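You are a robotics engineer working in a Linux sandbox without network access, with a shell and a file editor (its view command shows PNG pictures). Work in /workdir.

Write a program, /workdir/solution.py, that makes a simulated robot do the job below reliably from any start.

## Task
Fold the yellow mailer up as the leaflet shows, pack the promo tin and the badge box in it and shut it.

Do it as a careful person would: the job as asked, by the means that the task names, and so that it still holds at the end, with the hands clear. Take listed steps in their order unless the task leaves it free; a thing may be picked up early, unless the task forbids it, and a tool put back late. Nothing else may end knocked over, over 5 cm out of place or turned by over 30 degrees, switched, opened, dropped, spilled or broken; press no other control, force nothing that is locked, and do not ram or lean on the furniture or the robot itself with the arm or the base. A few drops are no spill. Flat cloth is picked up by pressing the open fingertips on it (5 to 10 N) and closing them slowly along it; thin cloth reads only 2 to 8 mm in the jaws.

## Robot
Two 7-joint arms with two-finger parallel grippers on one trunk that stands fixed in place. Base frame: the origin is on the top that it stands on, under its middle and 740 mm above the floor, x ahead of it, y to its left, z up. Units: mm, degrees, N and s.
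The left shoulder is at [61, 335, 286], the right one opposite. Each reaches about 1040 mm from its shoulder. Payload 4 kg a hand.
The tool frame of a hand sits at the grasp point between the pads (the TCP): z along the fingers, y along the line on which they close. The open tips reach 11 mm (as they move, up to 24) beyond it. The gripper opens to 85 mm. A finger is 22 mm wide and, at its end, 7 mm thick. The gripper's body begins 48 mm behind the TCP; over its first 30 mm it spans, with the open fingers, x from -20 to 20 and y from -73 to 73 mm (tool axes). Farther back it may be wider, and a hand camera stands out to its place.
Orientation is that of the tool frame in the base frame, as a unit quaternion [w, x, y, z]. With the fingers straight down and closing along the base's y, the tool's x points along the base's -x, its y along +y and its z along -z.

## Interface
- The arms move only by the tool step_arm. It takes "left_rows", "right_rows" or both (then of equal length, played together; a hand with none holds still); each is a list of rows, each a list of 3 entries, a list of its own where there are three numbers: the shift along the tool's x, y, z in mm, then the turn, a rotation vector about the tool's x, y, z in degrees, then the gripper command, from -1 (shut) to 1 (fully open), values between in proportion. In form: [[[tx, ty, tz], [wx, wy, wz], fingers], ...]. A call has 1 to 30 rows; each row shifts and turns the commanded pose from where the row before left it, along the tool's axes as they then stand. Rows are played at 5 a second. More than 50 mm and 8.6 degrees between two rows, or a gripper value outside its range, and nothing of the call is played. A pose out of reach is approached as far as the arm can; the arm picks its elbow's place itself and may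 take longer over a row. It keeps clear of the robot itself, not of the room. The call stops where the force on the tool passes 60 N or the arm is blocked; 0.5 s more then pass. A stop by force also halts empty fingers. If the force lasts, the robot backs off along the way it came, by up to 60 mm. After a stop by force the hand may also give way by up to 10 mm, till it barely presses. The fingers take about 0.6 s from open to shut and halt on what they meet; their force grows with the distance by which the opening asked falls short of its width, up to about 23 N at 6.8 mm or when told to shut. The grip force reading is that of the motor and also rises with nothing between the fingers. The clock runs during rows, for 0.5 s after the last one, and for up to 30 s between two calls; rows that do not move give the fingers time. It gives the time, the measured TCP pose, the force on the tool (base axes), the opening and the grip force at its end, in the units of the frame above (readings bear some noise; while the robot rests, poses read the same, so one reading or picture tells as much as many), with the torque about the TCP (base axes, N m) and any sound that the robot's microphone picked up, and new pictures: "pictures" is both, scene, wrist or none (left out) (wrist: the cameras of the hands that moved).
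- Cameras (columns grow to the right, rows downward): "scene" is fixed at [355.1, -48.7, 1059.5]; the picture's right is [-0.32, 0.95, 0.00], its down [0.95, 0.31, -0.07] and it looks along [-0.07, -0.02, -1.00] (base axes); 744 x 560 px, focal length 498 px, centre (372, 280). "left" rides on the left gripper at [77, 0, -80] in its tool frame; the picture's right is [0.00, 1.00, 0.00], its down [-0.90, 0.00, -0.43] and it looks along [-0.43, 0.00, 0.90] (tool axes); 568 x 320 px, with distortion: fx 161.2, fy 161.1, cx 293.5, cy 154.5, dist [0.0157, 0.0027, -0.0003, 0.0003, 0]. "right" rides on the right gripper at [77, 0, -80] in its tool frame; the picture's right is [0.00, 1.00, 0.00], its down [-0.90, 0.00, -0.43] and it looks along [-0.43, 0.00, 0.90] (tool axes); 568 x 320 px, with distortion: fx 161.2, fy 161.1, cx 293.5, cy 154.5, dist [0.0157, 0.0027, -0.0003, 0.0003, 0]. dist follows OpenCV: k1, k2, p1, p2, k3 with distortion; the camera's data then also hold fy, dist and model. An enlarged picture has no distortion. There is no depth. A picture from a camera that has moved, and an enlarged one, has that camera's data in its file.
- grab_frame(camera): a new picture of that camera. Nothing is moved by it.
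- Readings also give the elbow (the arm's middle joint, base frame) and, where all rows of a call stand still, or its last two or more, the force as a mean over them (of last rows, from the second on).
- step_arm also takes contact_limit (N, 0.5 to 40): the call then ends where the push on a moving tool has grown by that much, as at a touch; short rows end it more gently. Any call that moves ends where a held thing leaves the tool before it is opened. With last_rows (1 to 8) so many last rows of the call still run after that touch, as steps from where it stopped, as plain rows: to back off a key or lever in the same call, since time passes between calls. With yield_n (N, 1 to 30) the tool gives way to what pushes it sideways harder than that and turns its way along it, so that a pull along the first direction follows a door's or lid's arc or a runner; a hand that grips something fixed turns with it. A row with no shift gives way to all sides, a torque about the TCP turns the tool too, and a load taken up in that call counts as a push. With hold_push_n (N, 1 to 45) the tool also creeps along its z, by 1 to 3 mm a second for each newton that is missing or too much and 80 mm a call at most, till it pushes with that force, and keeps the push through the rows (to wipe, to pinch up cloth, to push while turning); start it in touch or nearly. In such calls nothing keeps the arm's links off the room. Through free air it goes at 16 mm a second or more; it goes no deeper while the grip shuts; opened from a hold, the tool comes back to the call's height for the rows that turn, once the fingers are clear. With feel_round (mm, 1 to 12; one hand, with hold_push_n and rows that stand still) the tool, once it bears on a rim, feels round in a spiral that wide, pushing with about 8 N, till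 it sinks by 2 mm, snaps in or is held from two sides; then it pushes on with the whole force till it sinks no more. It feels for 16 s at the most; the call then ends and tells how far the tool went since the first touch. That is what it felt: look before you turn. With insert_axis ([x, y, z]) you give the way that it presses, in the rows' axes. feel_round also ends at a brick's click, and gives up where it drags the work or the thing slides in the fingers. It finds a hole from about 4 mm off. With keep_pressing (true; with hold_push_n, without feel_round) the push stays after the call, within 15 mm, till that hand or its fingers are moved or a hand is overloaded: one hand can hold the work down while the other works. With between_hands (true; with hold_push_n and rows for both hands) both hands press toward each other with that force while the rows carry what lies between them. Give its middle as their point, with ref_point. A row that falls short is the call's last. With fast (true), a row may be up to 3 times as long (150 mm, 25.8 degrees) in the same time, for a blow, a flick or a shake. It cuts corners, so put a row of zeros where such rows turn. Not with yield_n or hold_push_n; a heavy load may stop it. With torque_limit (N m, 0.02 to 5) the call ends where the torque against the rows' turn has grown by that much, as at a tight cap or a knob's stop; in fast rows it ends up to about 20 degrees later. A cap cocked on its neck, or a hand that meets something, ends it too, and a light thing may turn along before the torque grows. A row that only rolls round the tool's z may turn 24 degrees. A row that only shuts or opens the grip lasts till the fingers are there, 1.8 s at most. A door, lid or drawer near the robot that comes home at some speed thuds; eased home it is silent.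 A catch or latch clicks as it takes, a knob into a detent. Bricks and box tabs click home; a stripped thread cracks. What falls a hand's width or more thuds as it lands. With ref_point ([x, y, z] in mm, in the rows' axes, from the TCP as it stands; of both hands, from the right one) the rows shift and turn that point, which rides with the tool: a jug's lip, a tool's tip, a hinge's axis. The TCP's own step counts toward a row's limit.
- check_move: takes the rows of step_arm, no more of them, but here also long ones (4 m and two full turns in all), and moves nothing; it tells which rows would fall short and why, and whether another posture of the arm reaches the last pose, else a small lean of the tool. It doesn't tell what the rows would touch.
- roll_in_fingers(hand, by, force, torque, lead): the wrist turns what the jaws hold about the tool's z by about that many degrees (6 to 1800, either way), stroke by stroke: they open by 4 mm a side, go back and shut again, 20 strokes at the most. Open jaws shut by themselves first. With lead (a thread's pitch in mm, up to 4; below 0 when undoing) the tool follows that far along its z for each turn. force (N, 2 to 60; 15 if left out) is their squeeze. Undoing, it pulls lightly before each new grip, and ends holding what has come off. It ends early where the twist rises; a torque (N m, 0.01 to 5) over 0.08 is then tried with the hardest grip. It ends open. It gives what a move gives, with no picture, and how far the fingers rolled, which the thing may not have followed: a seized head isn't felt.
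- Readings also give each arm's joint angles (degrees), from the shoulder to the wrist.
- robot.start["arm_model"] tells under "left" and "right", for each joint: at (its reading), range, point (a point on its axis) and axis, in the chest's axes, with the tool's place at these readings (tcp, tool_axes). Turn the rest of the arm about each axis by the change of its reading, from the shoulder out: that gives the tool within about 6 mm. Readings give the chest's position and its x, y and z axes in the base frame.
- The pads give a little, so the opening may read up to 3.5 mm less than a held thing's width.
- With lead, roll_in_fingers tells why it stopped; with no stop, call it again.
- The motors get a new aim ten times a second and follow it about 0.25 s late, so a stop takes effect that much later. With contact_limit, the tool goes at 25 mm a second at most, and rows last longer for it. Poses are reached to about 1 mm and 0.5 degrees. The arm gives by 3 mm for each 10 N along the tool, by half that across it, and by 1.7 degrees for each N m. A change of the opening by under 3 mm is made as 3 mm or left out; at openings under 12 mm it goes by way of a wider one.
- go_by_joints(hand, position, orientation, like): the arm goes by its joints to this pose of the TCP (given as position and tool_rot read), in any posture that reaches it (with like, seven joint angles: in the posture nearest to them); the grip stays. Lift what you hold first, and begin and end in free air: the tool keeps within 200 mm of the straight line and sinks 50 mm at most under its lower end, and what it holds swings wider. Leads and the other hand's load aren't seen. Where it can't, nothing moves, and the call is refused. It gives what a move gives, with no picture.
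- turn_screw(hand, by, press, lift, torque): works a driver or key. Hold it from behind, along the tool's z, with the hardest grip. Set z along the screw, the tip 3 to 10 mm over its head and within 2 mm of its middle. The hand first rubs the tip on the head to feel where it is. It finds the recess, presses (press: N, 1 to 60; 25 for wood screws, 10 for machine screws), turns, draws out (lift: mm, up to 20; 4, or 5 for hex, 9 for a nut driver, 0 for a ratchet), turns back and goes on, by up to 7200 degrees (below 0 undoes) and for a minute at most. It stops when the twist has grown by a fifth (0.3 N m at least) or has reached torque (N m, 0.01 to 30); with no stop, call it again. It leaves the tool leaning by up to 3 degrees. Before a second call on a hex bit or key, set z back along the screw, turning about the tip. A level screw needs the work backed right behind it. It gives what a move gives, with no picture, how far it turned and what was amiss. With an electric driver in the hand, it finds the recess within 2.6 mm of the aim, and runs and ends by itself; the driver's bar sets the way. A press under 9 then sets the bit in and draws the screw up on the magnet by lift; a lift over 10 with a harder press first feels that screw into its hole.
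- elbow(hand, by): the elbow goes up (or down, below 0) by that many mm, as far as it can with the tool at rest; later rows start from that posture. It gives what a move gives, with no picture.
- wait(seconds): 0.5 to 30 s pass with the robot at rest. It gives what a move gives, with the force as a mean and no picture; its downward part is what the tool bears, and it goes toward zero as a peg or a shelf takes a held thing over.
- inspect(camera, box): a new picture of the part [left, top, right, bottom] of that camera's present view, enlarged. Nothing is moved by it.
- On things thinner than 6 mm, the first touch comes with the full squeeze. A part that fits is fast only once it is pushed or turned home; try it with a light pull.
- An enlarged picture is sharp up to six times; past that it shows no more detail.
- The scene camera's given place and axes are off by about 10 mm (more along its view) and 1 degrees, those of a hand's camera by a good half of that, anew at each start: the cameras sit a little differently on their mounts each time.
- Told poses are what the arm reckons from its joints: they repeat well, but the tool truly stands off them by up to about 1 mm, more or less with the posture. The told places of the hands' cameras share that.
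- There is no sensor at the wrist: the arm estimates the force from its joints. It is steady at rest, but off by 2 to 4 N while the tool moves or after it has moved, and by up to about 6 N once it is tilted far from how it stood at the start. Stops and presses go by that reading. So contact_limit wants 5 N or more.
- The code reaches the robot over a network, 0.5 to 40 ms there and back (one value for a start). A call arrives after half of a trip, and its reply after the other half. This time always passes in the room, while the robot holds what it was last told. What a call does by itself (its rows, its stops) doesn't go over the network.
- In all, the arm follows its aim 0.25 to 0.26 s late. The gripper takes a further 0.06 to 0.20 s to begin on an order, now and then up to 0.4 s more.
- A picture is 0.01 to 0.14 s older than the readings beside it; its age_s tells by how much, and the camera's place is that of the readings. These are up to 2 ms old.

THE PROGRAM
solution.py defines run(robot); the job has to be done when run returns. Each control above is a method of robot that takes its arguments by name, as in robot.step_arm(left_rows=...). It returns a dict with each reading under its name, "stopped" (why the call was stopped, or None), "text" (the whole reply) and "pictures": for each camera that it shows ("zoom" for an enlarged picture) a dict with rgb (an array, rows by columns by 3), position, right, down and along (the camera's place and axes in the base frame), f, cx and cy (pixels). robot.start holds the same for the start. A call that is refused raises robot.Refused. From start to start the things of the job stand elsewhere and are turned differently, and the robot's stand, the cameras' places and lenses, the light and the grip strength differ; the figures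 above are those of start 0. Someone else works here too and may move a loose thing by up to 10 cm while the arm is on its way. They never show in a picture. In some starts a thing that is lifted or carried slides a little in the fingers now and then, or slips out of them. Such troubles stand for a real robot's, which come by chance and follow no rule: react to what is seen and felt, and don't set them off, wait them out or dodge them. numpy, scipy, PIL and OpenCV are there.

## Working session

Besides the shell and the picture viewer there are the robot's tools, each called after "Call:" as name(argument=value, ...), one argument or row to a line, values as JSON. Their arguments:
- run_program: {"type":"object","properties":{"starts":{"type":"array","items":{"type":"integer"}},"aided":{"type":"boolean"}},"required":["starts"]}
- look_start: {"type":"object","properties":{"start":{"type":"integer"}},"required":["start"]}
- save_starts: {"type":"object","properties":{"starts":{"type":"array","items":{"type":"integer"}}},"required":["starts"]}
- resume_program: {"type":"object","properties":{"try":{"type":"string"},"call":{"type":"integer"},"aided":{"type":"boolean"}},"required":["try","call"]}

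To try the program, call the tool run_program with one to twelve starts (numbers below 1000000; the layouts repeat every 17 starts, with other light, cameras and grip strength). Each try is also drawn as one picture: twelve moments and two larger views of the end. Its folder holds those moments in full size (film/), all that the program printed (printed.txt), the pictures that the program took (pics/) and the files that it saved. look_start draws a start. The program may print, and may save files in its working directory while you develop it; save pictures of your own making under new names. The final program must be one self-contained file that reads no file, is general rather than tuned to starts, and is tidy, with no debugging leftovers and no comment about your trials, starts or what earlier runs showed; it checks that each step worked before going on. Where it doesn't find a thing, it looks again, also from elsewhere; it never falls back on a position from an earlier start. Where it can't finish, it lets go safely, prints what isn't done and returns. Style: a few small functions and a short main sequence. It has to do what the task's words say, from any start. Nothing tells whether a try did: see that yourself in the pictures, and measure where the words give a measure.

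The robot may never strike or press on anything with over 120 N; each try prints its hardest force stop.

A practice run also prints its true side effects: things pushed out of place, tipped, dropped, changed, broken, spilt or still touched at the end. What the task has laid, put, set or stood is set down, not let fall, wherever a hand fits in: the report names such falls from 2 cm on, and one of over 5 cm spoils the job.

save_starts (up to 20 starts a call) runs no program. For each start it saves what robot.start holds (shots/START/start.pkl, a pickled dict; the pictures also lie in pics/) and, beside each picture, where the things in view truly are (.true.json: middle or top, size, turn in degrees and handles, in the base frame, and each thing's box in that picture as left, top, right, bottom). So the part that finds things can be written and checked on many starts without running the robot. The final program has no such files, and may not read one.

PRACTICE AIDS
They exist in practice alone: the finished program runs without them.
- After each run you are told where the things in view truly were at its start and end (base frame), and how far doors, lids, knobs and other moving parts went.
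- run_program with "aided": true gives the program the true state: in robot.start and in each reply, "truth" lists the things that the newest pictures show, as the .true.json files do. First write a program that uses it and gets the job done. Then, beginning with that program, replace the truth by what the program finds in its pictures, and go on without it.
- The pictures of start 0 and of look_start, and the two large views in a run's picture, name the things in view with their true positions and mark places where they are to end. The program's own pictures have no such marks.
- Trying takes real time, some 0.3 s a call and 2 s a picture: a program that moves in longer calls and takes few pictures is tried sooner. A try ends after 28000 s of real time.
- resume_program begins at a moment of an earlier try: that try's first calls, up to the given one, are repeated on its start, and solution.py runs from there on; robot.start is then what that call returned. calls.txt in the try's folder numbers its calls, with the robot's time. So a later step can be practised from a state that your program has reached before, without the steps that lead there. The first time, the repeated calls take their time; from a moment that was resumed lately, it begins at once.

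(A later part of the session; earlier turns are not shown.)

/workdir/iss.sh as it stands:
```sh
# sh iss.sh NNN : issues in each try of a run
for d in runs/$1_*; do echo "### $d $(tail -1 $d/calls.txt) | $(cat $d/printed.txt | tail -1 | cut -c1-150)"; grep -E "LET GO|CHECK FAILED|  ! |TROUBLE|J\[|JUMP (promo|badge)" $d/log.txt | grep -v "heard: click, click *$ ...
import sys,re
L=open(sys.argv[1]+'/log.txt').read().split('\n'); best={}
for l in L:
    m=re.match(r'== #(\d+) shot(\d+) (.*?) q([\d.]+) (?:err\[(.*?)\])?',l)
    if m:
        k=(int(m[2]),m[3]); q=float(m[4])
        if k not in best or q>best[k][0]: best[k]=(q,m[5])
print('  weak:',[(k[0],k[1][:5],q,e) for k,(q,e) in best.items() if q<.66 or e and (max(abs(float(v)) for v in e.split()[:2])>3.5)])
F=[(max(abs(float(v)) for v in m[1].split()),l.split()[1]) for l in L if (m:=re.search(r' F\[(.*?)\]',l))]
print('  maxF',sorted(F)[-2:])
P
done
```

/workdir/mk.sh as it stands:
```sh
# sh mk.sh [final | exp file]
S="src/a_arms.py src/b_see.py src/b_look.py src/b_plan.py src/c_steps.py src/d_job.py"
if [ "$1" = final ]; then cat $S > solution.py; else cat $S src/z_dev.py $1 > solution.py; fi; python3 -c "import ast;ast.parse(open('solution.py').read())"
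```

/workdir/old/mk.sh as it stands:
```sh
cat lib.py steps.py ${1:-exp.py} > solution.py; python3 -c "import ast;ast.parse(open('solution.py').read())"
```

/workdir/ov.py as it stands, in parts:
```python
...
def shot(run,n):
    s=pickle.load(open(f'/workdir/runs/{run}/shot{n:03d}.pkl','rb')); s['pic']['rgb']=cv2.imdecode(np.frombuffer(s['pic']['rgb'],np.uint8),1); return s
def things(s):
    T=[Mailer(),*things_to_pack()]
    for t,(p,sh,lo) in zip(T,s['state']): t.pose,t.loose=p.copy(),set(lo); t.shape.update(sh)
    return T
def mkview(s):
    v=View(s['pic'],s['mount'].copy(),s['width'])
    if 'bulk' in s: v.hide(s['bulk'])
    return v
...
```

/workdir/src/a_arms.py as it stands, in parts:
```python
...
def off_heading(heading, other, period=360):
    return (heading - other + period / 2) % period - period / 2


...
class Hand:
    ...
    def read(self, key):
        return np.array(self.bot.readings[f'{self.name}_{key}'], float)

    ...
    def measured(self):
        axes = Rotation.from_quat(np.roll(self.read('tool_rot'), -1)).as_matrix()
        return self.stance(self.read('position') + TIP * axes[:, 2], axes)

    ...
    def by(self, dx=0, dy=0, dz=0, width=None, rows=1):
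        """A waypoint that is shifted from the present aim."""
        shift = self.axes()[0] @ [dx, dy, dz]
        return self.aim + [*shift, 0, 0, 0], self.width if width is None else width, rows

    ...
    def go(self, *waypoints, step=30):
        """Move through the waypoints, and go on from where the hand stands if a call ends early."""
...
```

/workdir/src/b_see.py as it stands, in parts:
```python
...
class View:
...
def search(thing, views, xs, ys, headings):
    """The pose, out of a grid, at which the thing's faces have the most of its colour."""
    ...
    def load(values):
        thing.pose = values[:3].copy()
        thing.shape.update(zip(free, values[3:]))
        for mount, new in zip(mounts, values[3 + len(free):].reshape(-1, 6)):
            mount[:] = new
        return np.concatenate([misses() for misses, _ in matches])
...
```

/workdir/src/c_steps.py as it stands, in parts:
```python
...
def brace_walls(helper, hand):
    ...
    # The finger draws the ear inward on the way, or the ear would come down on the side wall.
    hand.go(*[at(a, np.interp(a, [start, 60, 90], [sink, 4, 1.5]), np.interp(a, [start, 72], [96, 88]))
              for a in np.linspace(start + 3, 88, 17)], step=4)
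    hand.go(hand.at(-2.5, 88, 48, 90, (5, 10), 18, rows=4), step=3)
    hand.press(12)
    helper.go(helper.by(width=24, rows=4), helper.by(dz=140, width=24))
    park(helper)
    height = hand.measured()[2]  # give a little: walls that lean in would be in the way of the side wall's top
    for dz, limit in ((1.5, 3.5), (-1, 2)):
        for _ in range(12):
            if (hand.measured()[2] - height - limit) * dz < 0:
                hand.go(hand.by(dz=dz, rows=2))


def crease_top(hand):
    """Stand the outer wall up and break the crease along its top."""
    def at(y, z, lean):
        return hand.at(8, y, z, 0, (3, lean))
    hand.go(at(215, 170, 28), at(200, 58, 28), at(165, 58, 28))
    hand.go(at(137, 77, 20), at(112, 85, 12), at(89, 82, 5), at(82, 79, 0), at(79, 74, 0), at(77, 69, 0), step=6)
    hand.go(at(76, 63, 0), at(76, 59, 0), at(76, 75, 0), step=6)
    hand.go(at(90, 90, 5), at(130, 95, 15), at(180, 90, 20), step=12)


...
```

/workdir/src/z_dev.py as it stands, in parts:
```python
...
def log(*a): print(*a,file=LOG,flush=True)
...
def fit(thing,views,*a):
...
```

```bash
cd /workdir && cat > br.py <<'P'
import sys,glob,re,pickle
for d in sorted(sum((glob.glob(f'runs/{r}_*') for r in sys.argv[1:]),[])):
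    L=open(d+'/log.txt').read().split('\n')
    for i,l in enumerate(L):
        if l.startswith('==') and 'brace_walls' in L[i-1]:
            n=int(re.search(r'shot(\d+)',l)[1]); s=pickle.load(open(f'{d}/shot{n:03d}.pkl','rb')); T=s['truth']
            k=i-1
            while 'bear' not in L[k]: k-=1
            z=lambda l:re.search(r'[LR]\[(.*?)\]',l)[1]
            print(d,{n:(T[n]['now'],n in s['seen']) [0] for n in('back wall','front wall','left back ear','left outer wall') if n in T},'press',z(L[k]),'end',z(L[i-1]),i-k, re.findall(r'[bf]w\d+',l))
P
python3 br.py 054 055 058 060 | sed "s/'//g;s/ wall//g;s/left //g"
```

```text
runs/054_start23 {back: 90.4, front: 90.2, back ear: 89.5, outer: 51.1} press -2.7 89.1 49.5 end -3.0 89.9 50.4 14 [bw90, fw93]
runs/054_start28 {back: 90.1, front: 90.7, back ear: 87.2, outer: 47.8} press -3.5 88.2 48.3 end -3.6 89.6 48.9 13 [bw87, fw92]
runs/054_start32 {back: 85.8, front: 88.8, back ear: 89.1, outer: 48.8} press -4.5 88.3 48.8 end -3.8 89.8 50.6 14 [bw82, fw93]
runs/054_start4 {back: 90.6, front: 90.4, back ear: 87.0, outer: 45.9} press -3.5 88.4 49.8 end -2.1 90.3 49.3 14 [bw90, fw93]
runs/055_start34 {back: 90.2, front: 90.1, back ear: 86.4, outer: 36.6} press -5.7 86.8 50.6 end -3.3 89.4 50.4 16 [bw88, fw91]
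runs/055_start35 {back: 91.0, front: 91.2, back ear: 86.7, outer: 36.3} press -1.5 86.8 49.9 end -0.7 89.9 47.9 14 [bw90, fw93]
runs/055_start36 {back: 90.5, front: 91.0, back ear: 89.2, outer: 48.7} press -5.1 88.0 50.7 end -5.3 88.8 49.8 15 [bw88, fw92]
runs/055_start39 {back: 88.8, front: 89.6, back ear: 87.6, outer: 46.3} press -0.2 88.8 49.8 end -0.3 90.3 50.7 14 [bw87, fw92]
runs/055_start41 {back: 90.4, front: 90.5, back ear: 87.0, outer: 44.1} press -4.5 88.7 49.6 end -3.5 91.0 49.6 13 [bw90, fw90]
runs/055_start43 {back: 90.6, front: 90.5, back ear: 87.1, outer: 47.6} press -4.7 88.0 50.3 end -3.4 89.6 49.9 16 [bw89, fw93]
runs/058_start20 {back: 89.8, front: 90.2, back ear: 80.4, outer: 15.2} press -5.5 88.1 47.1 end -4.4 91.0 47.8 16 [bw88, fw93]
runs/058_start24 {back: 90.4, front: 90.5, back ear: 87.3, outer: 46.2} press -4.0 90.0 47.9 end -2.9 91.5 48.0 16 [bw89, fw93]
runs/058_start29 {back: 90.2, front: 90.0, back ear: 86.9, outer: 47.6} press -3.1 87.9 50.0 end -3.1 90.3 50.2 15 [bw88, fw93]
runs/058_start31 {back: 90.4, front: 90.2, back ear: 87.4, outer: 45.3} press -6.6 88.0 49.8 end -6.2 91.1 49.2 14 [bw89, fw93]
runs/058_start33 {back: 85.2, front: 88.3, back ear: 89.2, outer: 49.2} press -2.9 88.4 49.3 end -0.5 89.8 50.8 15 [bw82, fw93]
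runs/058_start47 {back: 85.2, front: 89.1, back ear: 89.3, outer: 48.9} press -1.8 88.0 49.1 end -0.6 89.8 50.4 16 [bw84, fw89]
runs/060_start20 {back: 84.3, front: 88.3, back ear: 92.3, outer: 48.9} press -3.6 86.0 51.0 end -2.3 87.6 52.3 17 [bw82, fw92]
```

```bash
cd /workdir && python3 - <<'P'
p='src/c_steps.py'; s=open(p).read()
old=s[s.index("    for dz, limit in ((1.5, 3.5), (-1, 2)):"):s.index("def crease_top(hand):")]
new='''    for _ in range(16):
        if hand.measured()[2] < height + 2:
            hand.go(hand.by(dz=1, rows=2))


'''
s=s.replace(old,new); open(p,'w').write(s)
P
sh mk.sh
```

```text
(no output)
```

Call:
run_program(
  starts=[27,44,37,19,40],
  aided=true,
)

```text
start 27: the program ran to its end; ended at 544 s after 254 calls; force stops 0; side effects: none; picture: runs/061_start27/film.png
truly, at the start (base frame, mm): yellow mailer middle [258.0, -135.0, 2.0], turned 67.0 degrees; promo tin middle [160.0, 232.0, 10.0], turned -93.0 degrees; yellow mailer inside top [255.0, -133.0, 3.0], turned 67.0 degrees; badge box middle [317.0, -385.0, 10.0], turned 14.0 degrees; yellow mailer right front ear middle [386.0, -64.0, 2.0], turned to -0.0 degrees (shut 90.0, open 0.0); yellow mailer right inner wall middle [335.0, 43.0, 2.0], turned to 0.0 degrees (shut 90.0, open 0.0); yellow mailer right wall top middle [322.0, 12.0, 2.0], turned to 0.0 degrees (shut 90.0, open 0.0); yellow mailer right outer wall middle [308.0, -20.0, 2.0], turned to -0.0 degrees (shut 90.0, open 0.0); yellow mailer left front ear middle [294.0, -277.0, 2.0], turned to -0.0 degrees (shut 90.0, open 0.0); yellow mailer front wall middle [341.0, -171.0, 2.0], turned to 0.0 degrees (shut 90.0, open 0.0); yellow mailer right back ear middle [223.0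, 7.0, 2.0], turned to 0.0 degrees (shut 90.0, open 0.0)
truly, at the end (base frame, mm): yellow mailer middle [330.0, -10.0, 2.0], turned -89.0 degrees; promo tin middle [160.0, 232.0, 10.0], turned -93.0 degrees; yellow mailer inside top [334.0, -10.0, 3.0], turned -89.0 degrees; badge box middle [317.0, -385.0, 10.0], turned 14.0 degrees; yellow mailer right lid wing middle [397.0, -114.0, 122.0], turned to -0.2 degrees (shut 90.0, open 0.0); yellow mailer left inner wall middle [327.0, 141.0, 82.0], turned to 21.7 degrees (shut 90.0, open 0.0); yellow mailer left lid wing middle [394.0, 97.0, 122.0], turned to -0.5 degrees (shut 90.0, open 0.0); yellow mailer right wall top middle [331.0, -100.0, 64.0], turned to 93.0 degrees (shut 90.0, open 0.0); yellow mailer tuck flap middle [400.0, -9.0, 207.0], turned to 0.4 degrees (shut 90.0, open 0.0); yellow mailer left wall top middle [328.0, 129.0, 51.0], turned to 1.1 degrees (shut 90.0, open 0.0); yellow mailer right outer wall middle [331.0, -103.0, 33.0], turned to 89.6 degrees (shut 90.0, open 0.0); yellow mailer right inner wall middle [331.0, -96.0, 33.0], turned to 86.4 degrees (shut 90.0, open 0.0); yellow mailer lid middle [395.0, -9.0, 122.0], turned to -0.7 degrees (shut 90.0, open 0.0); yellow mailer left outer wall middle [328.0, 105.0, 25.0], turned to 47.3 degrees (shut 90.0, open 0.0); yellow mailer left back ear middle [363.0, 83.0, 33.0], turned to 83.9 degrees (shut 90.0, open 0.0); yellow mailer left front ear middle [295.0, 82.0, 32.0], turned to 84.9 degrees (shut 90.0, open 0.0)
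truly, parts that move: yellow mailer right front ear turns from 90 (shut) to 0 (open) degrees: -0 at the start, -0 to 172 on the way, 89.5 at the end; yellow mailer right inner wall turns from 90 (shut) to 0 (open) degrees: 0 at the start, 0 to 109.5 on the way, 86.4 at the end; yellow mailer right wall top turns from 90 (shut) to 0 (open) degrees: 0 at the start, -0.1 to 94.1 on the way, 93 at the end; yellow mailer right outer wall turns from 90 (shut) to 0 (open) degrees: -0 at the start, -0.1 to 104.7 on the way, 89.6 at the end; yellow mailer left front ear turns from 90 (shut) to 0 (open) degrees: -0 at the start, -0 to 172 on the way, 84.9 at the end; yellow mailer front wall turns from 90 (shut) to 0 (open) degrees: 0 at the start, 0 to 117.5 on the way, 88.3 at the end; yellow mailer right back ear turns from 90 (shut) to 0 (open) degrees: 0 at the start, 0 to 161.4 on the way, 89.5 at the end; yellow mailer left outer wall turns from 90 (shut) to 0 (open) degrees: -0 at the start, -0.1 to 105.9 on the way, 47.3 at the end
Stopped: the mailer is nowhere to be seen. Not done: roll the side walls in; pack the promo tin; pack the badge box; fold the tuck flap and the wings; shut the lid.

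start 44: the program ran to its end; ended at 837 s after 380 calls; force stops 0; side effects: none; picture: runs/061_start44/film.png
truly, at the start (base frame, mm): yellow mailer middle [258.0, -135.0, 2.0], turned 67.0 degrees; promo tin middle [160.0, 232.0, 10.0], turned -93.0 degrees; yellow mailer inside top [255.0, -133.0, 3.0], turned 67.0 degrees; badge box middle [317.0, -385.0, 10.0], turned 14.0 degrees; yellow mailer right front ear middle [386.0, -64.0, 2.0], turned to -0.0 degrees (shut 90.0, open 0.0); yellow mailer right inner wall middle [335.0, 43.0, 2.0], turned to 0.0 degrees (shut 90.0, open 0.0); yellow mailer right wall top middle [322.0, 12.0, 2.0], turned to 0.0 degrees (shut 90.0, open 0.0); yellow mailer right outer wall middle [308.0, -20.0, 2.0], turned to -0.0 degrees (shut 90.0, open 0.0); yellow mailer front wall middle [341.0, -171.0, 2.0], turned to 0.0 degrees (shut 90.0, open 0.0); yellow mailer left front ear middle [294.0, -277.0, 2.0], turned to -0.0 degrees (shut 90.0, open 0.0)
truly, at the end (base frame, mm): yellow mailer middle [329.0, -4.0, 2.0], turned -88.0 degrees; promo tin middle [329.0, 41.0, 13.0], turned 91.0 degrees; yellow mailer inside top [333.0, -4.0, 3.0], turned -88.0 degrees; badge box middle [332.0, -46.0, 13.0], turned -88.0 degrees; yellow mailer left wall top middle [327.0, 86.0, 64.0], turned to 91.2 degrees (shut 90.0, open 0.0); yellow mailer right wall top middle [332.0, -94.0, 64.0], turned to 92.0 degrees (shut 90.0, open 0.0); yellow mailer left outer wall middle [327.0, 90.0, 33.0], turned to 89.6 degrees (shut 90.0, open 0.0); yellow mailer right outer wall middle [332.0, -97.0, 33.0], turned to 89.6 degrees (shut 90.0, open 0.0); yellow mailer left lid wing middle [328.0, 77.0, 39.0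], turned to 91.7 degrees (shut 90.0, open 0.0); yellow mailer left inner wall middle [327.0, 83.0, 33.0], turned to 88.1 degrees (shut 90.0, open 0.0); yellow mailer right lid wing middle [333.0, -84.0, 39.0], turned to 93.9 degrees (shut 90.0, open 0.0); yellow mailer right back ear middle [365.0, -93.0, 31.0], turned to 89.5 degrees (shut 90.0, open 0.0); yellow mailer right inner wall middle [332.0, -90.0, 33.0], turned to 87.4 degrees (shut 90.0, open 0.0); yellow mailer lid middle [330.0, -4.0, 62.0], turned to 91.1 degrees (shut 90.0, open 0.0); green patch lead middle [293.0, 390.0, 3.0]; yellow mailer back wall middle [388.0, -2.0, 33.0], turned to 91.1 degrees (shut 90.0, open 0.0)
truly, parts that move: yellow mailer right front ear turns from 90 (shut) to 0 (open) degrees: -0 at the start, -0 to 172 on the way, 89.5 at the end; yellow mailer right inner wall turns from 90 (shut) to 0 (open) degrees: 0 at the start, 0 to 107.8 on the way, 87.4 at the end; yellow mailer right wall top turns from 90 (shut) to 0 (open) degrees: 0 at the start, 0 to 94.1 on the way, 92 at the end; yellow mailer right outer wall turns from 90 (shut) to 0 (open) degrees: -0 at the start, -0.1 to 103.4 on the way, 89.6 at the end; yellow mailer front wall turns from 90 (shut) to 0 (open) degrees: 0 at the start, 0 to 112.9 on the way, 89.3 at the end; yellow mailer left front ear turns from 90 (shut) to 0 (open) degrees: -0 at the start, -0 to 171.1 on the way, 89.5 at the end; yellow mailer right back ear turns from 90 (shut) to 0 (open) degrees: 0 at the start, 0 to 164.4 on the way, 89.5 at the end; yellow mailer left outer wall turns from 90 (shut) to 0 (open) degrees: -0 at the start, -0.1 to 101.7 on the way, 89.6 at the end
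The mailer is folded, packed and shut.

start 37: the program ran to its end; ended at 742 s after 326 calls; force stops 0; side effects: none; picture: runs/061_start37/film.png
truly, at the start (base frame, mm): yellow mailer middle [228.0, -77.0, 2.0], turned 103.0 degrees; promo tin middle [152.0, 239.0, 10.0], turned -137.0 degrees; yellow mailer inside top [224.0, -78.0, 3.0], turned 103.0 degrees; badge box middle [205.0, -372.0, 10.0], turned -47.0 degrees; yellow mailer left inner wall middle [273.0, -266.0, 2.0], turned to 0.0 degrees (shut 90.0, open 0.0); yellow mailer front wall middle [316.0, -56.0, 2.0], turned to 0.0 degrees (shut 90.0, open 0.0); yellow mailer left wall top middle [265.0, -232.0, 2.0], turned to 0.0 degrees (shut 90.0, open 0.0); yellow mailer right front ear middle [288.0, 57.0, 2.0], turned to -0.0 degrees (shut 90.0, open 0.0); yellow mailer left front ear middle [342.0, -169.0, 2.0], turned to -0.0 degrees (shut 90.0, open 0.0); yellow mailer left outer wall middle [257.0, -198.0, 2.0], turned to -0.0 degrees (shut 90.0, open 0.0)
truly, at the end (base frame, mm): yellow mailer middle [331.0, -16.0, 2.0], turned -88.0 degrees; promo tin middle [325.0, 25.0, 13.0], turned 92.0 degrees; yellow mailer inside top [335.0, -16.0, 3.0], turned -88.0 degrees; badge box middle [335.0, -60.0, 13.0], turned 91.0 degrees; yellow mailer left wall top middle [327.0, 74.0, 64.0], turned to 93.7 degrees (shut 90.0, open 0.0); yellow mailer right wall top middle [334.0, -106.0, 64.0], turned to 92.2 degrees (shut 90.0, open 0.0); yellow mailer left outer wall middle [327.0, 77.0, 33.0], turned to 89.6 degrees (shut 90.0, open 0.0); yellow mailer right outer wall middle [334.0, -110.0, 33.0], turned to 89.6 degrees (shut 90.0, open 0.0); yellow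 mailer left lid wing middle [328.0, 65.0, 39.0], turned to 91.5 degrees (shut 90.0, open 0.0); yellow mailer left inner wall middle [327.0, 70.0, 33.0], turned to 85.7 degrees (shut 90.0, open 0.0); yellow mailer right lid wing middle [335.0, -98.0, 39.0], turned to 91.1 degrees (shut 90.0, open 0.0); yellow mailer right back ear middle [366.0, -105.0, 31.0], turned to 89.5 degrees (shut 90.0, open 0.0); yellow mailer right inner wall middle [334.0, -103.0, 33.0], turned to 87.1 degrees (shut 90.0, open 0.0); yellow mailer lid middle [331.0, -16.0, 62.0], turned to 91.2 degrees (shut 90.0, open 0.0); yellow mailer back wall middle [389.0, -14.0, 33.0], turned to 91.0 degrees (shut 90.0, open 0.0); green patch lead middle [293.0, 390.0, 3.0]
truly, parts that move: yellow mailer left inner wall turns from 90 (shut) to 0 (open) degrees: 0 at the start, 0 to 103.3 on the way, 85.7 at the end; yellow mailer front wall turns from 90 (shut) to 0 (open) degrees: 0 at the start, 0 to 111.9 on the way, 89.3 at the end; yellow mailer left wall top turns from 90 (shut) to 0 (open) degrees: 0 at the start, 0 to 94.2 on the way, 93.7 at the end; yellow mailer right front ear turns from 90 (shut) to 0 (open) degrees: -0 at the start, -0 to 172 on the way, 89.5 at the end; yellow mailer left front ear turns from 90 (shut) to 0 (open) degrees: -0 at the start, -0 to 172 on the way, 89.5 at the end; yellow mailer left outer wall turns from 90 (shut) to 0 (open) degrees: -0 at the start, -0.1 to 106 on the way, 89.6 at the end; yellow mailer right inner wall turns from 90 (shut) to 0 (open) degrees: 0 at the start, 0 to 109.4 on the way, 87.1 at the end; yellow mailer right wall top turns from 90 (shut) to 0 (open) degrees: 0 at the start, -0.3 to 94.3 on the way, 92.2 at the end
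The mailer is folded, packed and shut.

start 19: the program ran to its end; ended at 749 s after 327 calls; force stops 0; side effects: none; picture: runs/061_start19/film.png
truly, at the start (base frame, mm): yellow mailer middle [219.0, -54.0, 2.0], turned 86.0 degrees; promo tin middle [182.0, 254.0, 10.0], turned -111.0 degrees; yellow mailer inside top [215.0, -54.0, 3.0], turned 86.0 degrees; badge box middle [271.0, -344.0, 10.0], turned -126.0 degrees; yellow mailer right front ear middle [316.0, 56.0, 2.0], turned to -0.0 degrees (shut 90.0, open 0.0); yellow mailer front wall middle [309.0, -60.0, 2.0], turned to 0.0 degrees (shut 90.0, open 0.0); yellow mailer right outer wall middle [228.0, 71.0, 2.0], turned to -0.0 degrees (shut 90.0, open 0.0); yellow mailer right wall top middle [231.0, 106.0, 2.0], turned to 0.0 degrees (shut 90.0, open 0.0); yellow mailer right inner wall middle [233.0, 140.0, 2.0], turned to 0.0 degrees (shut 90.0, open 0.0); yellow mailer left front ear middle [299.0, -176.0, 2.0], turned to -0.0 degrees (shut 90.0, open 0.0); yellow mailer right back ear middle [138.0, 69.0, 2.0], turned to 0.0 degrees (shut 90.0, open 0.0); yellow mailer left inner wall middle [205.0, -247.0, 2.0], turned to 0.0 degrees (shut 90.0, open 0.0); yellow mailer left wall top middle [207.0, -213.0, 2.0], turned to 0.0 degrees (shut 90.0, open 0.0); yellow mailer left outer wall middle [210.0, -178.0, 2.0], turned to -0.0 degrees (shut 90.0, open 0.0); yellow mailer back wall middle [128.0, -47.0, 2.0], turned to -0.0 degrees (shut 90.0, open 0.0)
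truly, at the end (base frame, mm): yellow mailer middle [291.0, -24.0, 2.0], turned -93.0 degrees; promo tin middle [287.0, 19.0, 13.0], turned 87.0 degrees; yellow mailer inside top [295.0, -24.0, 3.0], turned -93.0 degrees; badge box middle [289.0, -67.0, 13.0], turned 87.0 degrees; yellow mailer left wall top middle [296.0, 67.0, 64.0], turned to 93.0 degrees (shut 90.0, open 0.0); yellow mailer right wall top middle [286.0, -114.0, 64.0], turned to 92.9 degrees (shut 90.0, open 0.0); yellow mailer left outer wall middle [296.0, 70.0, 33.0], turned to 89.6 degrees (shut 90.0, open 0.0); yellow mailer right outer wall middle [286.0, -117.0, 33.0], turned to 89.6 degrees (shut 90.0, open 0.0); yellow mailer left lid wing middle [296.0, 59.0, 39.0], turned to 88.9 degrees (shut 90.0, open 0.0); yellow mailer right lid wing middle [287.0, -105.0, 39.0], turned to 91.1 degrees (shut 90.0, open 0.0); yellow mailer right back ear middle [318.0, -115.0, 31.0], turned to 89.5 degrees (shut 90.0, open 0.0); yellow mailer left inner wall middle [296.0, 63.0, 33.0], turned to 86.5 degrees (shut 90.0, open 0.0); yellow mailer right inner wall middle [286.0, -110.0, 33.0], turned to 86.4 degrees (shut 90.0, open 0.0); yellow mailer left front ear middle [263.0, 68.0, 32.0], turned to 89.5 degrees (shut 90.0, open 0.0); yellow mailer lid middle [291.0, -24.0, 62.0], turned to 91.1 degrees (shut 90.0, open 0.0); yellow mailer back wall middle [349.0, -27.0, 33.0], turned to 91.1 degrees (shut 90.0, open 0.0)
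truly, parts that move: yellow mailer right front ear turns from 90 (shut) to 0 (open) degrees: -0 at the start, -0 to 172 on the way, 89.5 at the end; yellow mailer front wall turns from 90 (shut) to 0 (open) degrees: 0 at the start, 0 to 116 on the way, 89.3 at the end; yellow mailer right outer wall turns from 90 (shut) to 0 (open) degrees: -0 at the start, -0.1 to 105.1 on the way, 89.6 at the end; yellow mailer right wall top turns from 90 (shut) to 0 (open) degrees: 0 at the start, 0 to 94.2 on the way, 92.9 at the end; yellow mailer right inner wall turns from 90 (shut) to 0 (open) degrees: 0 at the start, 0 to 109.3 on the way, 86.4 at the end; yellow mailer left front ear turns from 90 (shut) to 0 (open) degrees: -0 at the start, -0 to 171.9 on the way, 89.5 at the end; yellow mailer right back ear turns from 90 (shut) to 0 (open) degrees: 0 at the start, 0 to 163.1 on the way, 89.5 at the end; yellow mailer left inner wall turns from 90 (shut) to 0 (open) degrees: 0 at the start, 0 to 109.3 on the way, 86.5 at the end
The mailer is folded, packed and shut.

start 40: the program ran to its end; ended at 735 s after 326 calls; force stops 0; side effects: none; picture: runs/061_start40/film.png
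truly, at the start (base frame, mm): yellow mailer middle [228.0, -3.0, 2.0], turned 60.0 degrees; promo tin middle [242.0, 349.0, 10.0], turned 56.0 degrees; yellow mailer inside top [224.0, -1.0, 3.0], turned 60.0 degrees; badge box middle [252.0, -270.0, 10.0], turned -103.0 degrees; yellow mailer front wall middle [306.0, -48.0, 2.0], turned to 0.0 degrees (shut 90.0, open 0.0); yellow mailer right inner wall middle [324.0, 166.0, 2.0], turned to 0.0 degrees (shut 90.0, open 0.0); yellow mailer right front ear middle [363.0, 54.0, 2.0], turned to -0.0 degrees (shut 90.0, open 0.0); yellow mailer right wall top middle [307.0, 136.0, 2.0], turned to 0.0 degrees (shut 90.0, open 0.0); yellow mailer left front ear middle [248.0, -148.0, 2.0], turned to -0.0 degrees (shut 90.0, open 0.0); yellow mailer right outer wall middle [290.0, 106.0, 2.0], turned to -0.0 degrees (shut 90.0, open 0.0); yellow mailer left outer wall middle [166.0, -111.0, 2.0], turned to -0.0 degrees (shut 90.0, open 0.0); yellow mailer right back ear middle [208.0, 142.0, 2.0], turned to 0.0 degrees (shut 90.0, open 0.0); green patch lead middle [243.0, 440.0, 3.0]; yellow mailer left wall top middle [149.0, -142.0, 2.0], turned to 0.0 degrees (shut 90.0, open 0.0); yellow mailer left inner wall middle [132.0, -171.0, 2.0], turned to 0.0 degrees (shut 90.0, open 0.0); yellow mailer back wall middle [149.0, 42.0, 2.0], turned to -0.0 degrees (shut 90.0, open 0.0)
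truly, at the end (base frame, mm): yellow mailer middle [286.0, 37.0, 2.0], turned -89.0 degrees; promo tin middle [283.0, 82.0, 13.0], turned -89.0 degrees; yellow mailer inside top [290.0, 37.0, 3.0], turned -89.0 degrees; badge box middle [288.0, -8.0, 13.0], turned 91.0 degrees; yellow mailer left wall top middle [284.0, 127.0, 64.0], turned to 91.7 degrees (shut 90.0, open 0.0); yellow mailer right wall top middle [287.0, -53.0, 64.0], turned to 92.3 degrees (shut 90.0, open 0.0); yellow mailer left outer wall middle [284.0, 131.0, 33.0], turned to 89.6 degrees (shut 90.0, open 0.0); yellow mailer right outer wall middle [287.0, -56.0, 33.0], turned to 89.6 degrees (shut 90.0, open 0.0); yellow mailer left lid wing middle [285.0, 119.0, 39.0], turned to 91.2 degrees (shut 90.0, open 0.0); yellow mailer right lid wing middle [288.0, -44.0, 39.0], turned to 91.4 degrees (shut 90.0, open 0.0); yellow mailer right back ear middle [319.0, -52.0, 31.0], turned to 89.5 degrees (shut 90.0, open 0.0); yellow mailer left inner wall middle [284.0, 124.0, 33.0], turned to 87.7 degrees (shut 90.0, open 0.0); yellow mailer right inner wall middle [287.0, -49.0, 33.0], turned to 87.0 degrees (shut 90.0, open 0.0); yellow mailer lid middle [286.0, 37.0, 62.0], turned to 91.2 degrees (shut 90.0, open 0.0); yellow mailer back wall middle [344.0, 38.0, 33.0], turned to 91.0 degrees (shut 90.0, open 0.0); green patch lead middle [243.0, 440.0, 3.0]
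truly, parts that move: yellow mailer front wall turns from 90 (shut) to 0 (open) degrees: 0 at the start, 0 to 112.5 on the way, 89.3 at the end; yellow mailer right inner wall turns from 90 (shut) to 0 (open) degrees: 0 at the start, 0 to 106 on the way, 87 at the end; yellow mailer right front ear turns from 90 (shut) to 0 (open) degrees: -0 at the start, -0 to 172 on the way, 89.5 at the end; yellow mailer right wall top turns from 90 (shut) to 0 (open) degrees: 0 at the start, 0 to 94.1 on the way, 92.3 at the end; yellow mailer left front ear turns from 90 (shut) to 0 (open) degrees: -0 at the start, -4.2 to 172 on the way, 89.5 at the end; yellow mailer right outer wall turns from 90 (shut) to 0 (open) degrees: -0 at the start, -0 to 106.7 on the way, 89.6 at the end; yellow mailer left outer wall turns from 90 (shut) to 0 (open) degrees: -0 at the start, -0 to 105.9 on the way, 89.6 at the end; yellow mailer right back ear turns from 90 (shut) to 0 (open) degrees: 0 at the start, 0 to 162.5 on the way, 89.5 at the end
The mailer is folded, packed and shut.
```

```bash
cd /workdir; sh iss.sh 061 200 16; python3 br.py 061 | sed "s/'//g;s/ wall//g;s/left //g"
```

```text
### runs/061_start19 327 748.8 s step_arm | The mailer is folded, packed and shut.
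   ! t701.2 stopped in row 18 (right hand): the held thing left the tool; the commanded pose is now the measured one 
  weak: [(7, 'maile', 0.89, '5.9 -2.3 0.7'), (8, 'maile', 0.79, '6.4 -2.6 0.9'), (22, 'maile', 0.83, '-4.4 -1.7 0.5'), (24, 'maile', 0.74, '-4.0 1.6 -0.3'), (33, 'promo', 0.98, '5.5 0.6 -0.0'), (38, 'maile', 0.75, '-3.6 -0.5 1.0'), (45, 'maile', 0.73, '-3.7 1.0 -1.0')]
  maxF [(33.8, 'roll_side+10'), (39.5, 'hold+8')]
### runs/061_start27 254 543.7 s step_arm | Stopped: the mailer is nowhere to be seen. Not done: roll the side walls in; pack the promo tin; pack the badge box; fold the tuck flap and the wings;
   ! t344.8 stopped in row 5 (left hand): the held thing left the tool; the commanded pose is now the measured one 
LET GO None
LET GO Trouble('the mailer has moved')
CHECK FAILED
LET GO None
LET GO Trouble('the mailer is nowhere to be seen')
LET GO None
LET GO Trouble('the mailer is nowhere to be seen')
  weak: [(24, 'maile', 0.5, '-1.2 1.1 0.5'), (27, 'maile', 0.48, '-1.6 28.5 0.0'), (28, 'maile', 0.53, '-2.4 -0.0 -0.2'), (29, 'maile', 0.64, '-2.0 0.3 0.1'), (30, 'maile', 0.5, '-1.5 0.9 0.4'), (33, 'maile', 0.35, '-1.6 25.9 -0.9'), (34, 'maile', 0.5, '-4.1 27.9 -0.5'), (37, 'maile', 0.33, '-1.7 26.0 -0.2')]
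  maxF [(38.6, 'roll_side+10'), (43.7, 'hold+8')]
### runs/061_start37 326 741.7 s step_arm | The mailer is folded, packed and shut.
   ! t343.6 stopped in row 4 (left hand): the held thing left the tool; the commanded pose is now the measured one 
#280 release+3 L[71.8 197.6 129.9] F[-1.4 -2.3 -1.5]   tf=55 J[108, 21, 83, 133, 158, -48, -12]
#281 park+5 L[-19.2 218.2 200.3] F[-0.8 -1.5 -1.7]    J[88, 17, 80, 117, 161, -62, -2]
#294 park+5 L[-18.8 217.9 199.6] F[-0.4 -1.8 -1.4] (34)  M[-2,-2,2|-0|0] J[57, 7, 36, 117, 175, -58, -21]
#321 park+5 L[-18.2 217.7 199.3] F[-1.3 -1.6 -0.6]    J[56, 7, 35, 117, 175, -59, -21]
  weak: [(24, 'maile', 0.58, '-1.1 -0.7 0.2'), (33, 'promo', 0.98, '4.8 -2.2 -0.7')]
  maxF [(37.1, 'roll_side+10'), (39.9, 'hold+8')]
### runs/061_start40 326 735.3 s step_arm | The mailer is folded, packed and shut.
   ! t339.6 stopped in row 5 (left hand): the held thing left the tool; the commanded pose is now the measured one 
   ! t687.7 stopped in row 18 (right hand): the held thing left the tool; the commanded pose is now the measured one 
  weak: [(24, 'maile', 0.78, '-4.0 1.4 -0.1')]
  maxF [(36.5, 'hold+8'), (40.3, 'hold+8')]
### runs/061_start44 380 837.0 s step_arm | The mailer is folded, packed and shut.
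   ! t497.5 stopped in row 5 (left hand): the held thing left the tool; the commanded pose is now the measured one 
#224 carry+4 L[116.0 246.6 29.7] F[-0.2 -1.8 -1.1] w7.1  TROUBLE M[-1,1,2|-0|0] 
LET GO Trouble('the left hand was stopped in row 5 (left hand): the held thing left the tool; the commanded pose is now the measured one')
CHECK FAILED
   ! t530.0 stopped in row 11 (left hand): the held thing left the tool; the commanded pose is now the measured one 
#243 carry+4 L[45.4 254.9 30.4] F[-1.3 -2.5 0.8] w7.1  TROUBLE M[-1,1,2|-0|0] 
LET GO Trouble('the left hand was stopped in row 11 (left hand): the held thing left the tool; the commanded pose is now the measured one')
CHECK FAILED
   ! t558.8 stopped in row 7 (left hand): the held thing left the tool; the commanded pose is now the measured one 
#261 carry+4 L[45.9 255.4 28.5] F[-0.0 -2.5 -0.5] w9.2  TROUBLE M[-1,1,2|0|0] 
LET GO Trouble('the left hand was stopped in row 7 (left hand): the held thing left the tool; the commanded pose is now the measured one')
CHECK FAILED
  weak: [(31, 'promo', 0.0, '101.8 -311.6 -55.0'), (38, 'promo', 0.0, '14.9 -321.8 -15.0'), (45, 'promo', 0.0, '-1.1 -324.6 -1.0')]
  maxF [(39.7, 'hold+8'), (40.2, 'roll_side+10')]
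runs/061_start19 {back: 90.3, front: 89.6, back ear: 93.2, outer: 50.0} press -3.5 85.6 49.5 end -1.2 87.2 50.0 10 [bw87, fw91]
runs/061_start27 {back: 87.6, front: 88.1, back ear: 93.7, outer: 49.1} press -0.5 85.6 48.3 end 0.8 87.0 50.5 12 [bw86, fw88]
runs/061_start37 {back: 90.0, front: 89.2, back ear: 95.1, outer: 49.1} press -2.9 85.4 49.3 end -1.5 87.1 50.7 11 [bw88, fw92]
runs/061_start40 {back: 89.8, front: 89.1, back ear: 88.0, outer: 49.2} press -3.5 86.8 49.7 end -1.5 87.9 50.8 10 [bw88, fw90]
runs/061_start44 {back: 88.9, front: 89.6, back ear: 91.8, outer: 46.8} press -5.5 86.4 47.2 end -2.9 87.4 48.2 10 [bw87, fw93]
```

```bash
cd /workdir && awk '/CHECKPOINT.*lock_side/{n++} n>=2' runs/061_start27/log.txt | grep -v "overview\|park+" | cut -c1-170 | head -60; grep -B3 "CHECKPOINT.*lock_side" runs/061_start27/log.txt | tail -4| cut -c1-170; cat ov.py; python3 ov.py 061_start27 23 24 25 26 27 28
```

```text
CHECKPOINT 196 lock_side
#197 hold+7 R[6.5 89.2 71.8] F[-0.7 -0.6 2.1]   M[-3,-1,2|-0|0] 
#201 hold+8 R[6.4 88.7 65.5] F[-0.8 0.1 36.4]  bear True M[-3,-1,2|-0|0] 
== #202 shot24 mailer q0.50 err[-1.2 1.1 0.5] lbe84 lfe88 liw12/22 low53 lid-7/-1
== #202 shot24 mailer q0.50 err[-1.2 1.1 0.5] lbe84 lfe88 liw12/22 low53 lid-7/-1
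== #202 shot24 mailer q0.11 err[68.1 -22.3 34.6] lbe84 lfe87 liw16/22 low66 lid2
== #202 shot24 mailer q0.10 err[-29.3 -2.7 0.2] lbe84 lfe87 liw20 low45 lid2
== #202 shot24 mailer q0.10 err[-29.3 -2.7 0.2] lbe84 lfe87 liw20 low45 lid2
== #202 shot24 mailer q0.07 err[64.6 -11.4 14.4] lbe84 lfe87 liw17 low55 lid2
LET GO None
#204 release+3 R[7.0 89.9 110.0] F[-0.9 -0.2 2.5]   M[-3,-1,2|-0|0] 
#207 look_round+3 L[-18.9 219.8 310.5] F[-0.2 -1.6 0.0]   M[-3,-1,2|-0|0] 
== #213 shot27 mailer q0.38 err[-1.7 34.0 -0.2] lbe84 lfe88 liw25 low68 lid-4
== #213 shot27 mailer q0.33 err[32.4 6.7 -89.8] lbe84 lfe87 liw17 low55 lid-21/-1
== #213 shot27 mailer q0.48 err[-1.6 28.5 0.0] lbe87 lfe87 liw17 low69 lid-4
== #216 shot28 mailer q0.53 err[-2.4 -0.0 -0.2] lbe84 lfe88 liw20 low47 lid-7
== #216 shot28 mailer q0.53 err[-2.4 -0.0 -0.2] lbe84 lfe88 liw20 low47 lid-7
== #216 shot28 mailer q0.25 err[58.0 -5.3 37.6] lbe84 lfe87 liw28/22 low65/47 lid2
LET GO Trouble('the mailer has moved')
== #219 shot29 mailer q0.64 err[-2.0 0.3 0.1] lbe84 lfe89 liw87/22 low44 lwt88/1 lid-7
== #219 shot29 mailer q0.64 err[-2.0 0.3 0.1] lbe84 lfe89 liw87/22 low44 lwt88/1 lid-7
== #219 shot29 mailer q0.10 err[29.9 -29.2 22.6] lbe84 lfe90 liw90/22 low40/47 lwt90/1 lid-6
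CHECK FAILED
#220 hold+7 R[6.3 89.9 72.5] F[-0.3 -0.5 3.8]   M[-2,0,2|-0|0] 
#224 hold+8 R[6.6 88.1 65.3] F[0.6 0.4 37.7]  bear True M[-2,0,2|-0|0] 
== #225 shot30 mailer q0.50 err[-1.5 0.9 0.4] lbe85 lfe90 liw84/22 low44 lwt86 lid-7/-1
== #225 shot30 mailer q0.50 err[-1.5 0.9 0.4] lbe85 lfe90 liw84/22 low44 lwt86 lid-7/-1
== #225 shot30 mailer q0.17 err[67.8 -21.9 34.7] lbe85 lfe89 liw87/22 low44 lwt88 lid-1
== #225 shot30 mailer q0.13 err[-28.9 -0.5 -1.4] lbe84 lfe89 liw84/22 low42 lwt84 lid-6/-1
== #225 shot30 mailer q0.13 err[-28.9 -0.5 -1.4] lbe84 lfe89 liw84/22 low42 lwt84 lid-6/-1
== #225 shot30 mailer q0.18 err[71.2 -32.2 13.3] lbe80 lfe89 liw87/22 low58 lwt88 lid-7/-1
LET GO None
#227 release+3 R[6.2 90.3 110.6] F[0.3 -0.0 0.3]   M[-2,1,2|-0|0] 
#230 look_round+3 L[-19.2 221.2 310.4] F[0.3 -0.9 0.2]   M[-2,1,2|-0|0] 
== #236 shot33 mailer q0.28 err[-2.0 65.2 -0.4] lbe84 lfe89 liw86/22 low46 lwt83/1 lid-17/-1
== #236 shot33 mailer q0.28 err[45.6 27.1 180.0] lbe84 lfe89 liw87/22 low63 lwt91/1 lid-19/-1
== #236 shot33 mailer q0.23 err[45.7 27.9 -179.8] lbe84 lfe89 liw86/22 low62 lwt82/1 lid-0
== #236 shot33 mailer q0.35 err[-1.6 25.9 -0.9] lbe84 lfe85 liw86/22 low69 lwt85/1 lid-15/-1
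LET GO Trouble('the mailer is nowhere to be seen')
== #241 shot34 mailer q0.50 err[-4.1 27.9 -0.5] lbe85 lfe86 liw90/22 low92/47 lwt90/1 lid-3
== #241 shot34 mailer q0.50 err[-4.1 27.9 -0.5] lbe85 lfe86 liw90/22 low92/47 lwt90/1 lid-3
== #241 shot34 mailer q0.48 err[-3.1 1.0 -0.3] lbe84 lfe87 liw90/22 low92/47 lwt90/1 lid-7/-1
== #241 shot34 mailer q0.05 err[-20.1 20.0 -6.6] lbe84 lfe85 liw94/22 low97/47 lwt112/1 lid-15/-1
== #241 shot34 mailer q0.05 err[-20.1 20.0 -6.6] lbe84 lfe85 liw94/22 low97/47 lwt112/1 lid-15/-1
== #241 shot34 mailer q0.16 err[74.3 -29.6 10.3] lbe84 lfe85 liw88/22 low93/47 lwt106/1 lid-15/-1
LET GO None
#244 look_round+3 L[-19.6 221.1 309.6] F[-0.1 -0.6 0.5]   M[-2,26,2|1|0] 
== #250 shot37 mailer q0.27 err[33.9 6.6 90.6] lbe83 lfe86 liw93/22 low88 lwt92 lid-19/-1
== #250 shot37 mailer q0.33 err[-1.7 26.0 -0.2] lbe85 lfe86 liw89/22 low77 lwt89 lid-15/-1
LET GO Trouble('the mailer is nowhere to be seen')
#194 release+3 R[7.1 89.5 110.1] F[-2.9 -0.7 1.7]    
#195 park+5 R[-19.4 221.1 199.6] F[-1.4 -0.8 1.8]   lbe=84 
== #196 shot23 mailer q0.94 err[-2.6 -1.3 0.1] lbe84 rbe85 lfe87 rfe93 liw17 riw90 low55/47 row88 rwt90 bw85 fw89 lid2
CHECKPOINT 196 lock_side
"""python3 ov.py RUN n n n ... : overlay the believed state on saved shots"""
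import sys,pickle,cv2,numpy as np
src=''.join(open(f'/workdir/src/{f}.py').read() for f in ('a_arms','b_see','b_look','b_plan','c_steps','d_job'))
exec(src)
def shot(run,n):
    s=pickle.load(open(f'/workdir/runs/{run}/shot{n:03d}.pkl','rb')); s['pic']['rgb']=cv2.imdecode(np.frombuffer(s['pic']['rgb'],np.uint8),1); return s
def things(s):
    T=[Mailer(),*things_to_pack()]
    for t,(p,sh,lo) in zip(T,s['state']): t.pose,t.loose=p.copy(),set(lo); t.shape.update(sh)
    return T
def mkview(s):
    v=View(s['pic'],s['mount'].copy(),s['width'])
    if 'bulk' in s: v.hide(s['bulk'])
    return v
def draw(v,T,tag=''):
    im=np.ascontiguousarray(v.rgb.astype(np.uint8)); 
    cs,_=cv2.findContours(np.uint8(v.clear<.5),cv2.RETR_LIST,cv2.CHAIN_APPROX_NONE); cv2.drawContours(im,cs,-1,(255,0,255),1)
    for t in T:
        for f in t.faces(v.eye): cv2.polylines(im,[np.int32(8*v.project(f)-4)],True,(0,255,0) if t.name=='mailer' else (0,255,255),1,cv2.LINE_AA,shift=3)
    cv2.putText(im,tag,(4,14),0,.5,(255,255,255),1); return im
def save(ims,cols=2,name='/workdir/pics/s.png'):
    while len(ims)%cols: ims.append(ims[0]*0)
    cv2.imwrite(name,np.vstack([np.hstack(ims[i:i+cols]) for i in range(0,len(ims),cols)])[...,::-1])
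if __name__=='__main__':
    ims=[]
    for n in sys.argv[2:]:
        s=shot(sys.argv[1],int(n.rstrip('r'))); ims.append(draw(mkview(s),[] if n.endswith('r') else things(s),f"{n} {s['tag']} {s['hand']}"))
    save(ims)
```

View /workdir/pics/s.png

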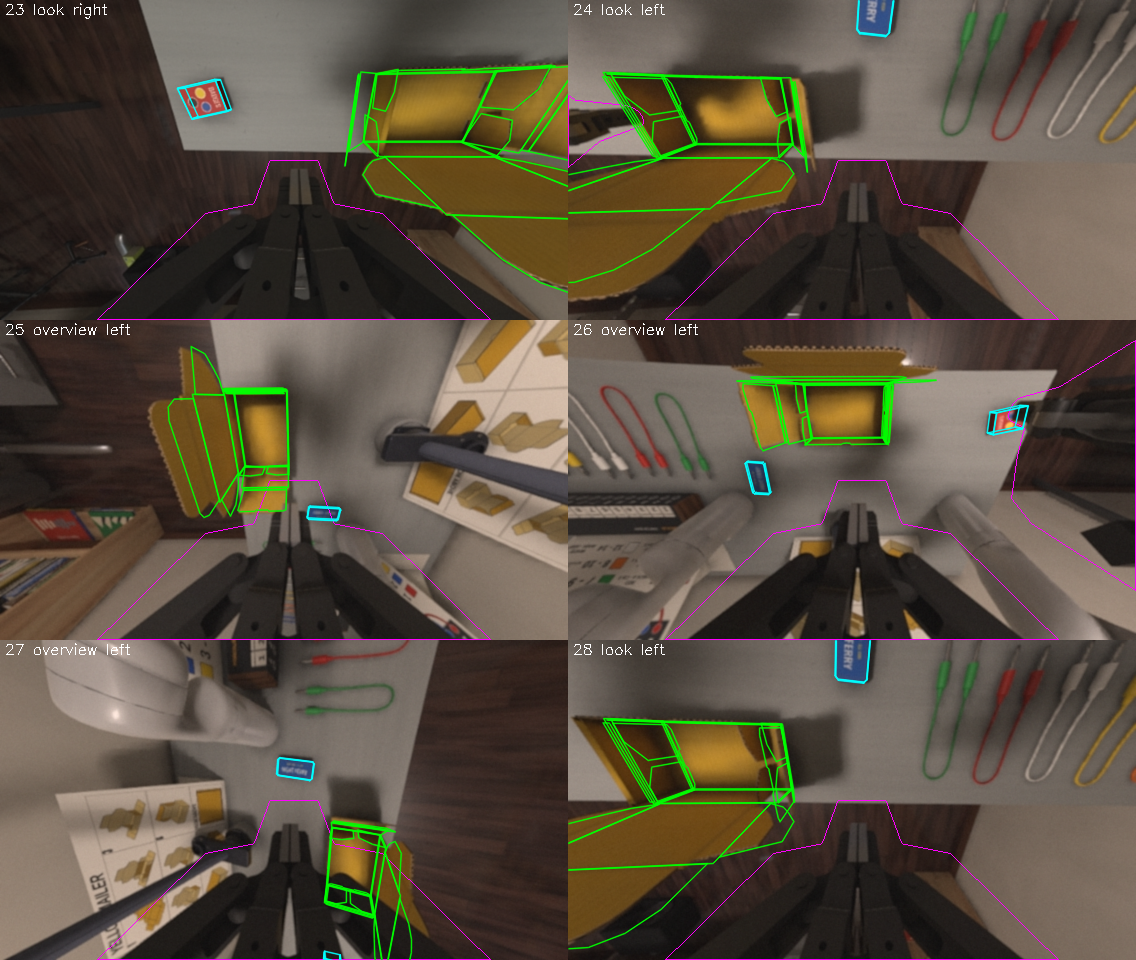

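```bash
cd /workdir && cat > vt6.py <<'P'
from ov import *
import glob,re,os
for d in sorted(sum((glob.glob(f'runs/{r}_*') for r in ('054','055','058','061')),[])):
    L=open(d+'/log.txt').read().split('\n'); k=[i for i,l in enumerate(L) if l.startswith('CHECKPOINT') and 'lock_side' in l]
    if len(k)<2: continue
    prev=L[k[1]-1]; n=int(re.search(r'shot(\d+)',prev)[1])+1
    s=shot(d[5:],n); v=mkview(s); out=[]
    t=s['truth']['yellow mailer']; tp=np.array([*t['centre'][:2],t['yaw']-90.])
    for loose in (0,1):
        m=things(s)[0]
        if loose:
            m.loose|={'back wall','front wall'}; m.shape['back wall']=float(re.search(r' bw(\d+)',prev)[1]); m.shape['front wall']=float(re.search(r' fw(\d+)',prev)[1])
        q=fit(m,[v]); e=m.pose-tp; e[2]=off_heading(e[2],0)
        out.append(f"q{q:.2f} {e.round(1)} bw{m.shape['back wall']:.0f} lid{m.shape['lid']:.0f} fw{m.shape['front wall']:.0f}")
    print(d[5:],n,' | '.join(out),s['truth']['back wall']['now'],s['truth']['front wall']['now'])
P
python3 vt6.py
```

```text
054_start23 24 q0.89 [-1.  -0.8 -0.5] bw90 lid-2 fw90 | q0.84 [-3.9 -0.4 -1.3] bw86 lid5 fw92 90.3 89.8
054_start28 24 q0.78 [-0.8 -0.1 -0.3] bw90 lid-1 fw90 | q0.78 [-2.1 -0.  -0.5] bw88 lid2 fw92 90.3 90.5
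054_start32 24 q0.87 [-1.7  0.9 -0.4] bw90 lid-4 fw90 | q0.77 [-2.8  1.  -0.6] bw86 lid2 fw91 88.5 89.7
054_start4 24 q0.89 [-0.3  0.2  0.6] bw90 lid-1 fw90 | q0.88 [0.4 0.1 0.8] bw91 lid-2 fw93 90.3 90.3
055_start34 24 q0.82 [-0.6 -1.8  0.2] bw90 lid-1 fw90 | q0.82 [-0.6 -1.8  0.4] bw91 lid-2 fw90 90.3 90.5
055_start35 24 q0.81 [-0.5 -0.3  0.4] bw90 lid-2 fw90 | q0.84 [-0.1 -0.2  0.4] bw90 lid-1 fw93 90.3 90.6
055_start36 24 q0.72 [-4.7 -0.8 -0.5] bw90 lid-2 fw90 | q0.78 [-5.5 -1.1 -0.7] bw85 lid5 fw91 90.2 89.2
055_start39 24 q0.72 [ 0.7  1.3 -0.4] bw90 lid-1 fw90 | q0.70 [ 0.9  1.3 -0.2] bw89 lid1 fw90 90.3 90.5
055_start41 24 q0.73 [-1.5  0.7 -0.1] bw90 lid-2 fw90 | q0.75 [-2.1  0.8 -0.4] bw89 lid-0 fw90 90.3 90.4
055_start43 25 q0.56 [1.1 1.  1.1] bw90 lid-0 fw90 | q0.64 [-0.2  1.2 -0.2] bw90 lid-1 fw94 90.3 90.5
058_start20 24 q0.90 [ 1.7 -1.1  0.6] bw90 lid-2 fw90 | q0.91 [ 2.1 -1.2  0.7] bw91 lid-2 fw93 89.9 90.5
058_start24 24 q0.84 [ 0.9  0.7 -0.2] bw90 lid-1 fw90 | q0.84 [ 1.9  0.5 -0.2] bw91 lid-2 fw92 90.3 90.6
058_start29 24 q0.74 [0.8 0.4 1. ] bw90 lid-1 fw90 | q0.83 [-0.4  0.6  0.6] bw91 lid-2 fw92 90.3 90.5
058_start31 24 q0.73 [-1.2  0.5 -0.1] bw90 lid-2 fw90 | q0.71 [-0.9  0.6 -0.1] bw90 lid-1 fw93 90.3 90.4
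058_start33 24 q0.79 [0.9 0.9 0.9] bw90 lid-4 fw90 | q0.81 [0.5 0.8 0.8] bw90 lid-4 fw91 87.9 89.6
058_start47 24 q0.58 [-0.6  0.6  0.3] bw90 lid-4 fw90 | q0.59 [-1.8  0.5 -0.6] bw85 lid2 fw92 87.4 90.5
061_start19 24 q0.74 [-4.   1.6 -0.3] bw90 lid-3 fw90 | q0.75 [-4.3  1.7 -0.4] bw87 lid3 fw90 90.3 88.8
061_start27 24 q0.50 [-1.2  1.1  0.5] bw90 lid-7 fw90 | q0.55 [-2.9  1.4 -0.2] bw85 lid1 fw90 87.2 88.3
061_start37 24 q0.58 [-1.1 -0.7  0.2] bw90 lid-4 fw90 | q0.58 [-1.9 -0.6 -0.3] bw87 lid2 fw92 89.0 89.5
061_start40 24 q0.78 [-4.   1.4 -0.1] bw90 lid-2 fw90 | q0.83 [-5.5  1.4 -0.4] bw85 lid6 fw91 90.2 88.6
061_start44 24 q0.83 [-1.1  2.1 -0.3] bw90 lid-4 fw90 | q0.89 [-0.3  2.3 -0.4] bw88 lid0 fw92 88.9 89.4
```

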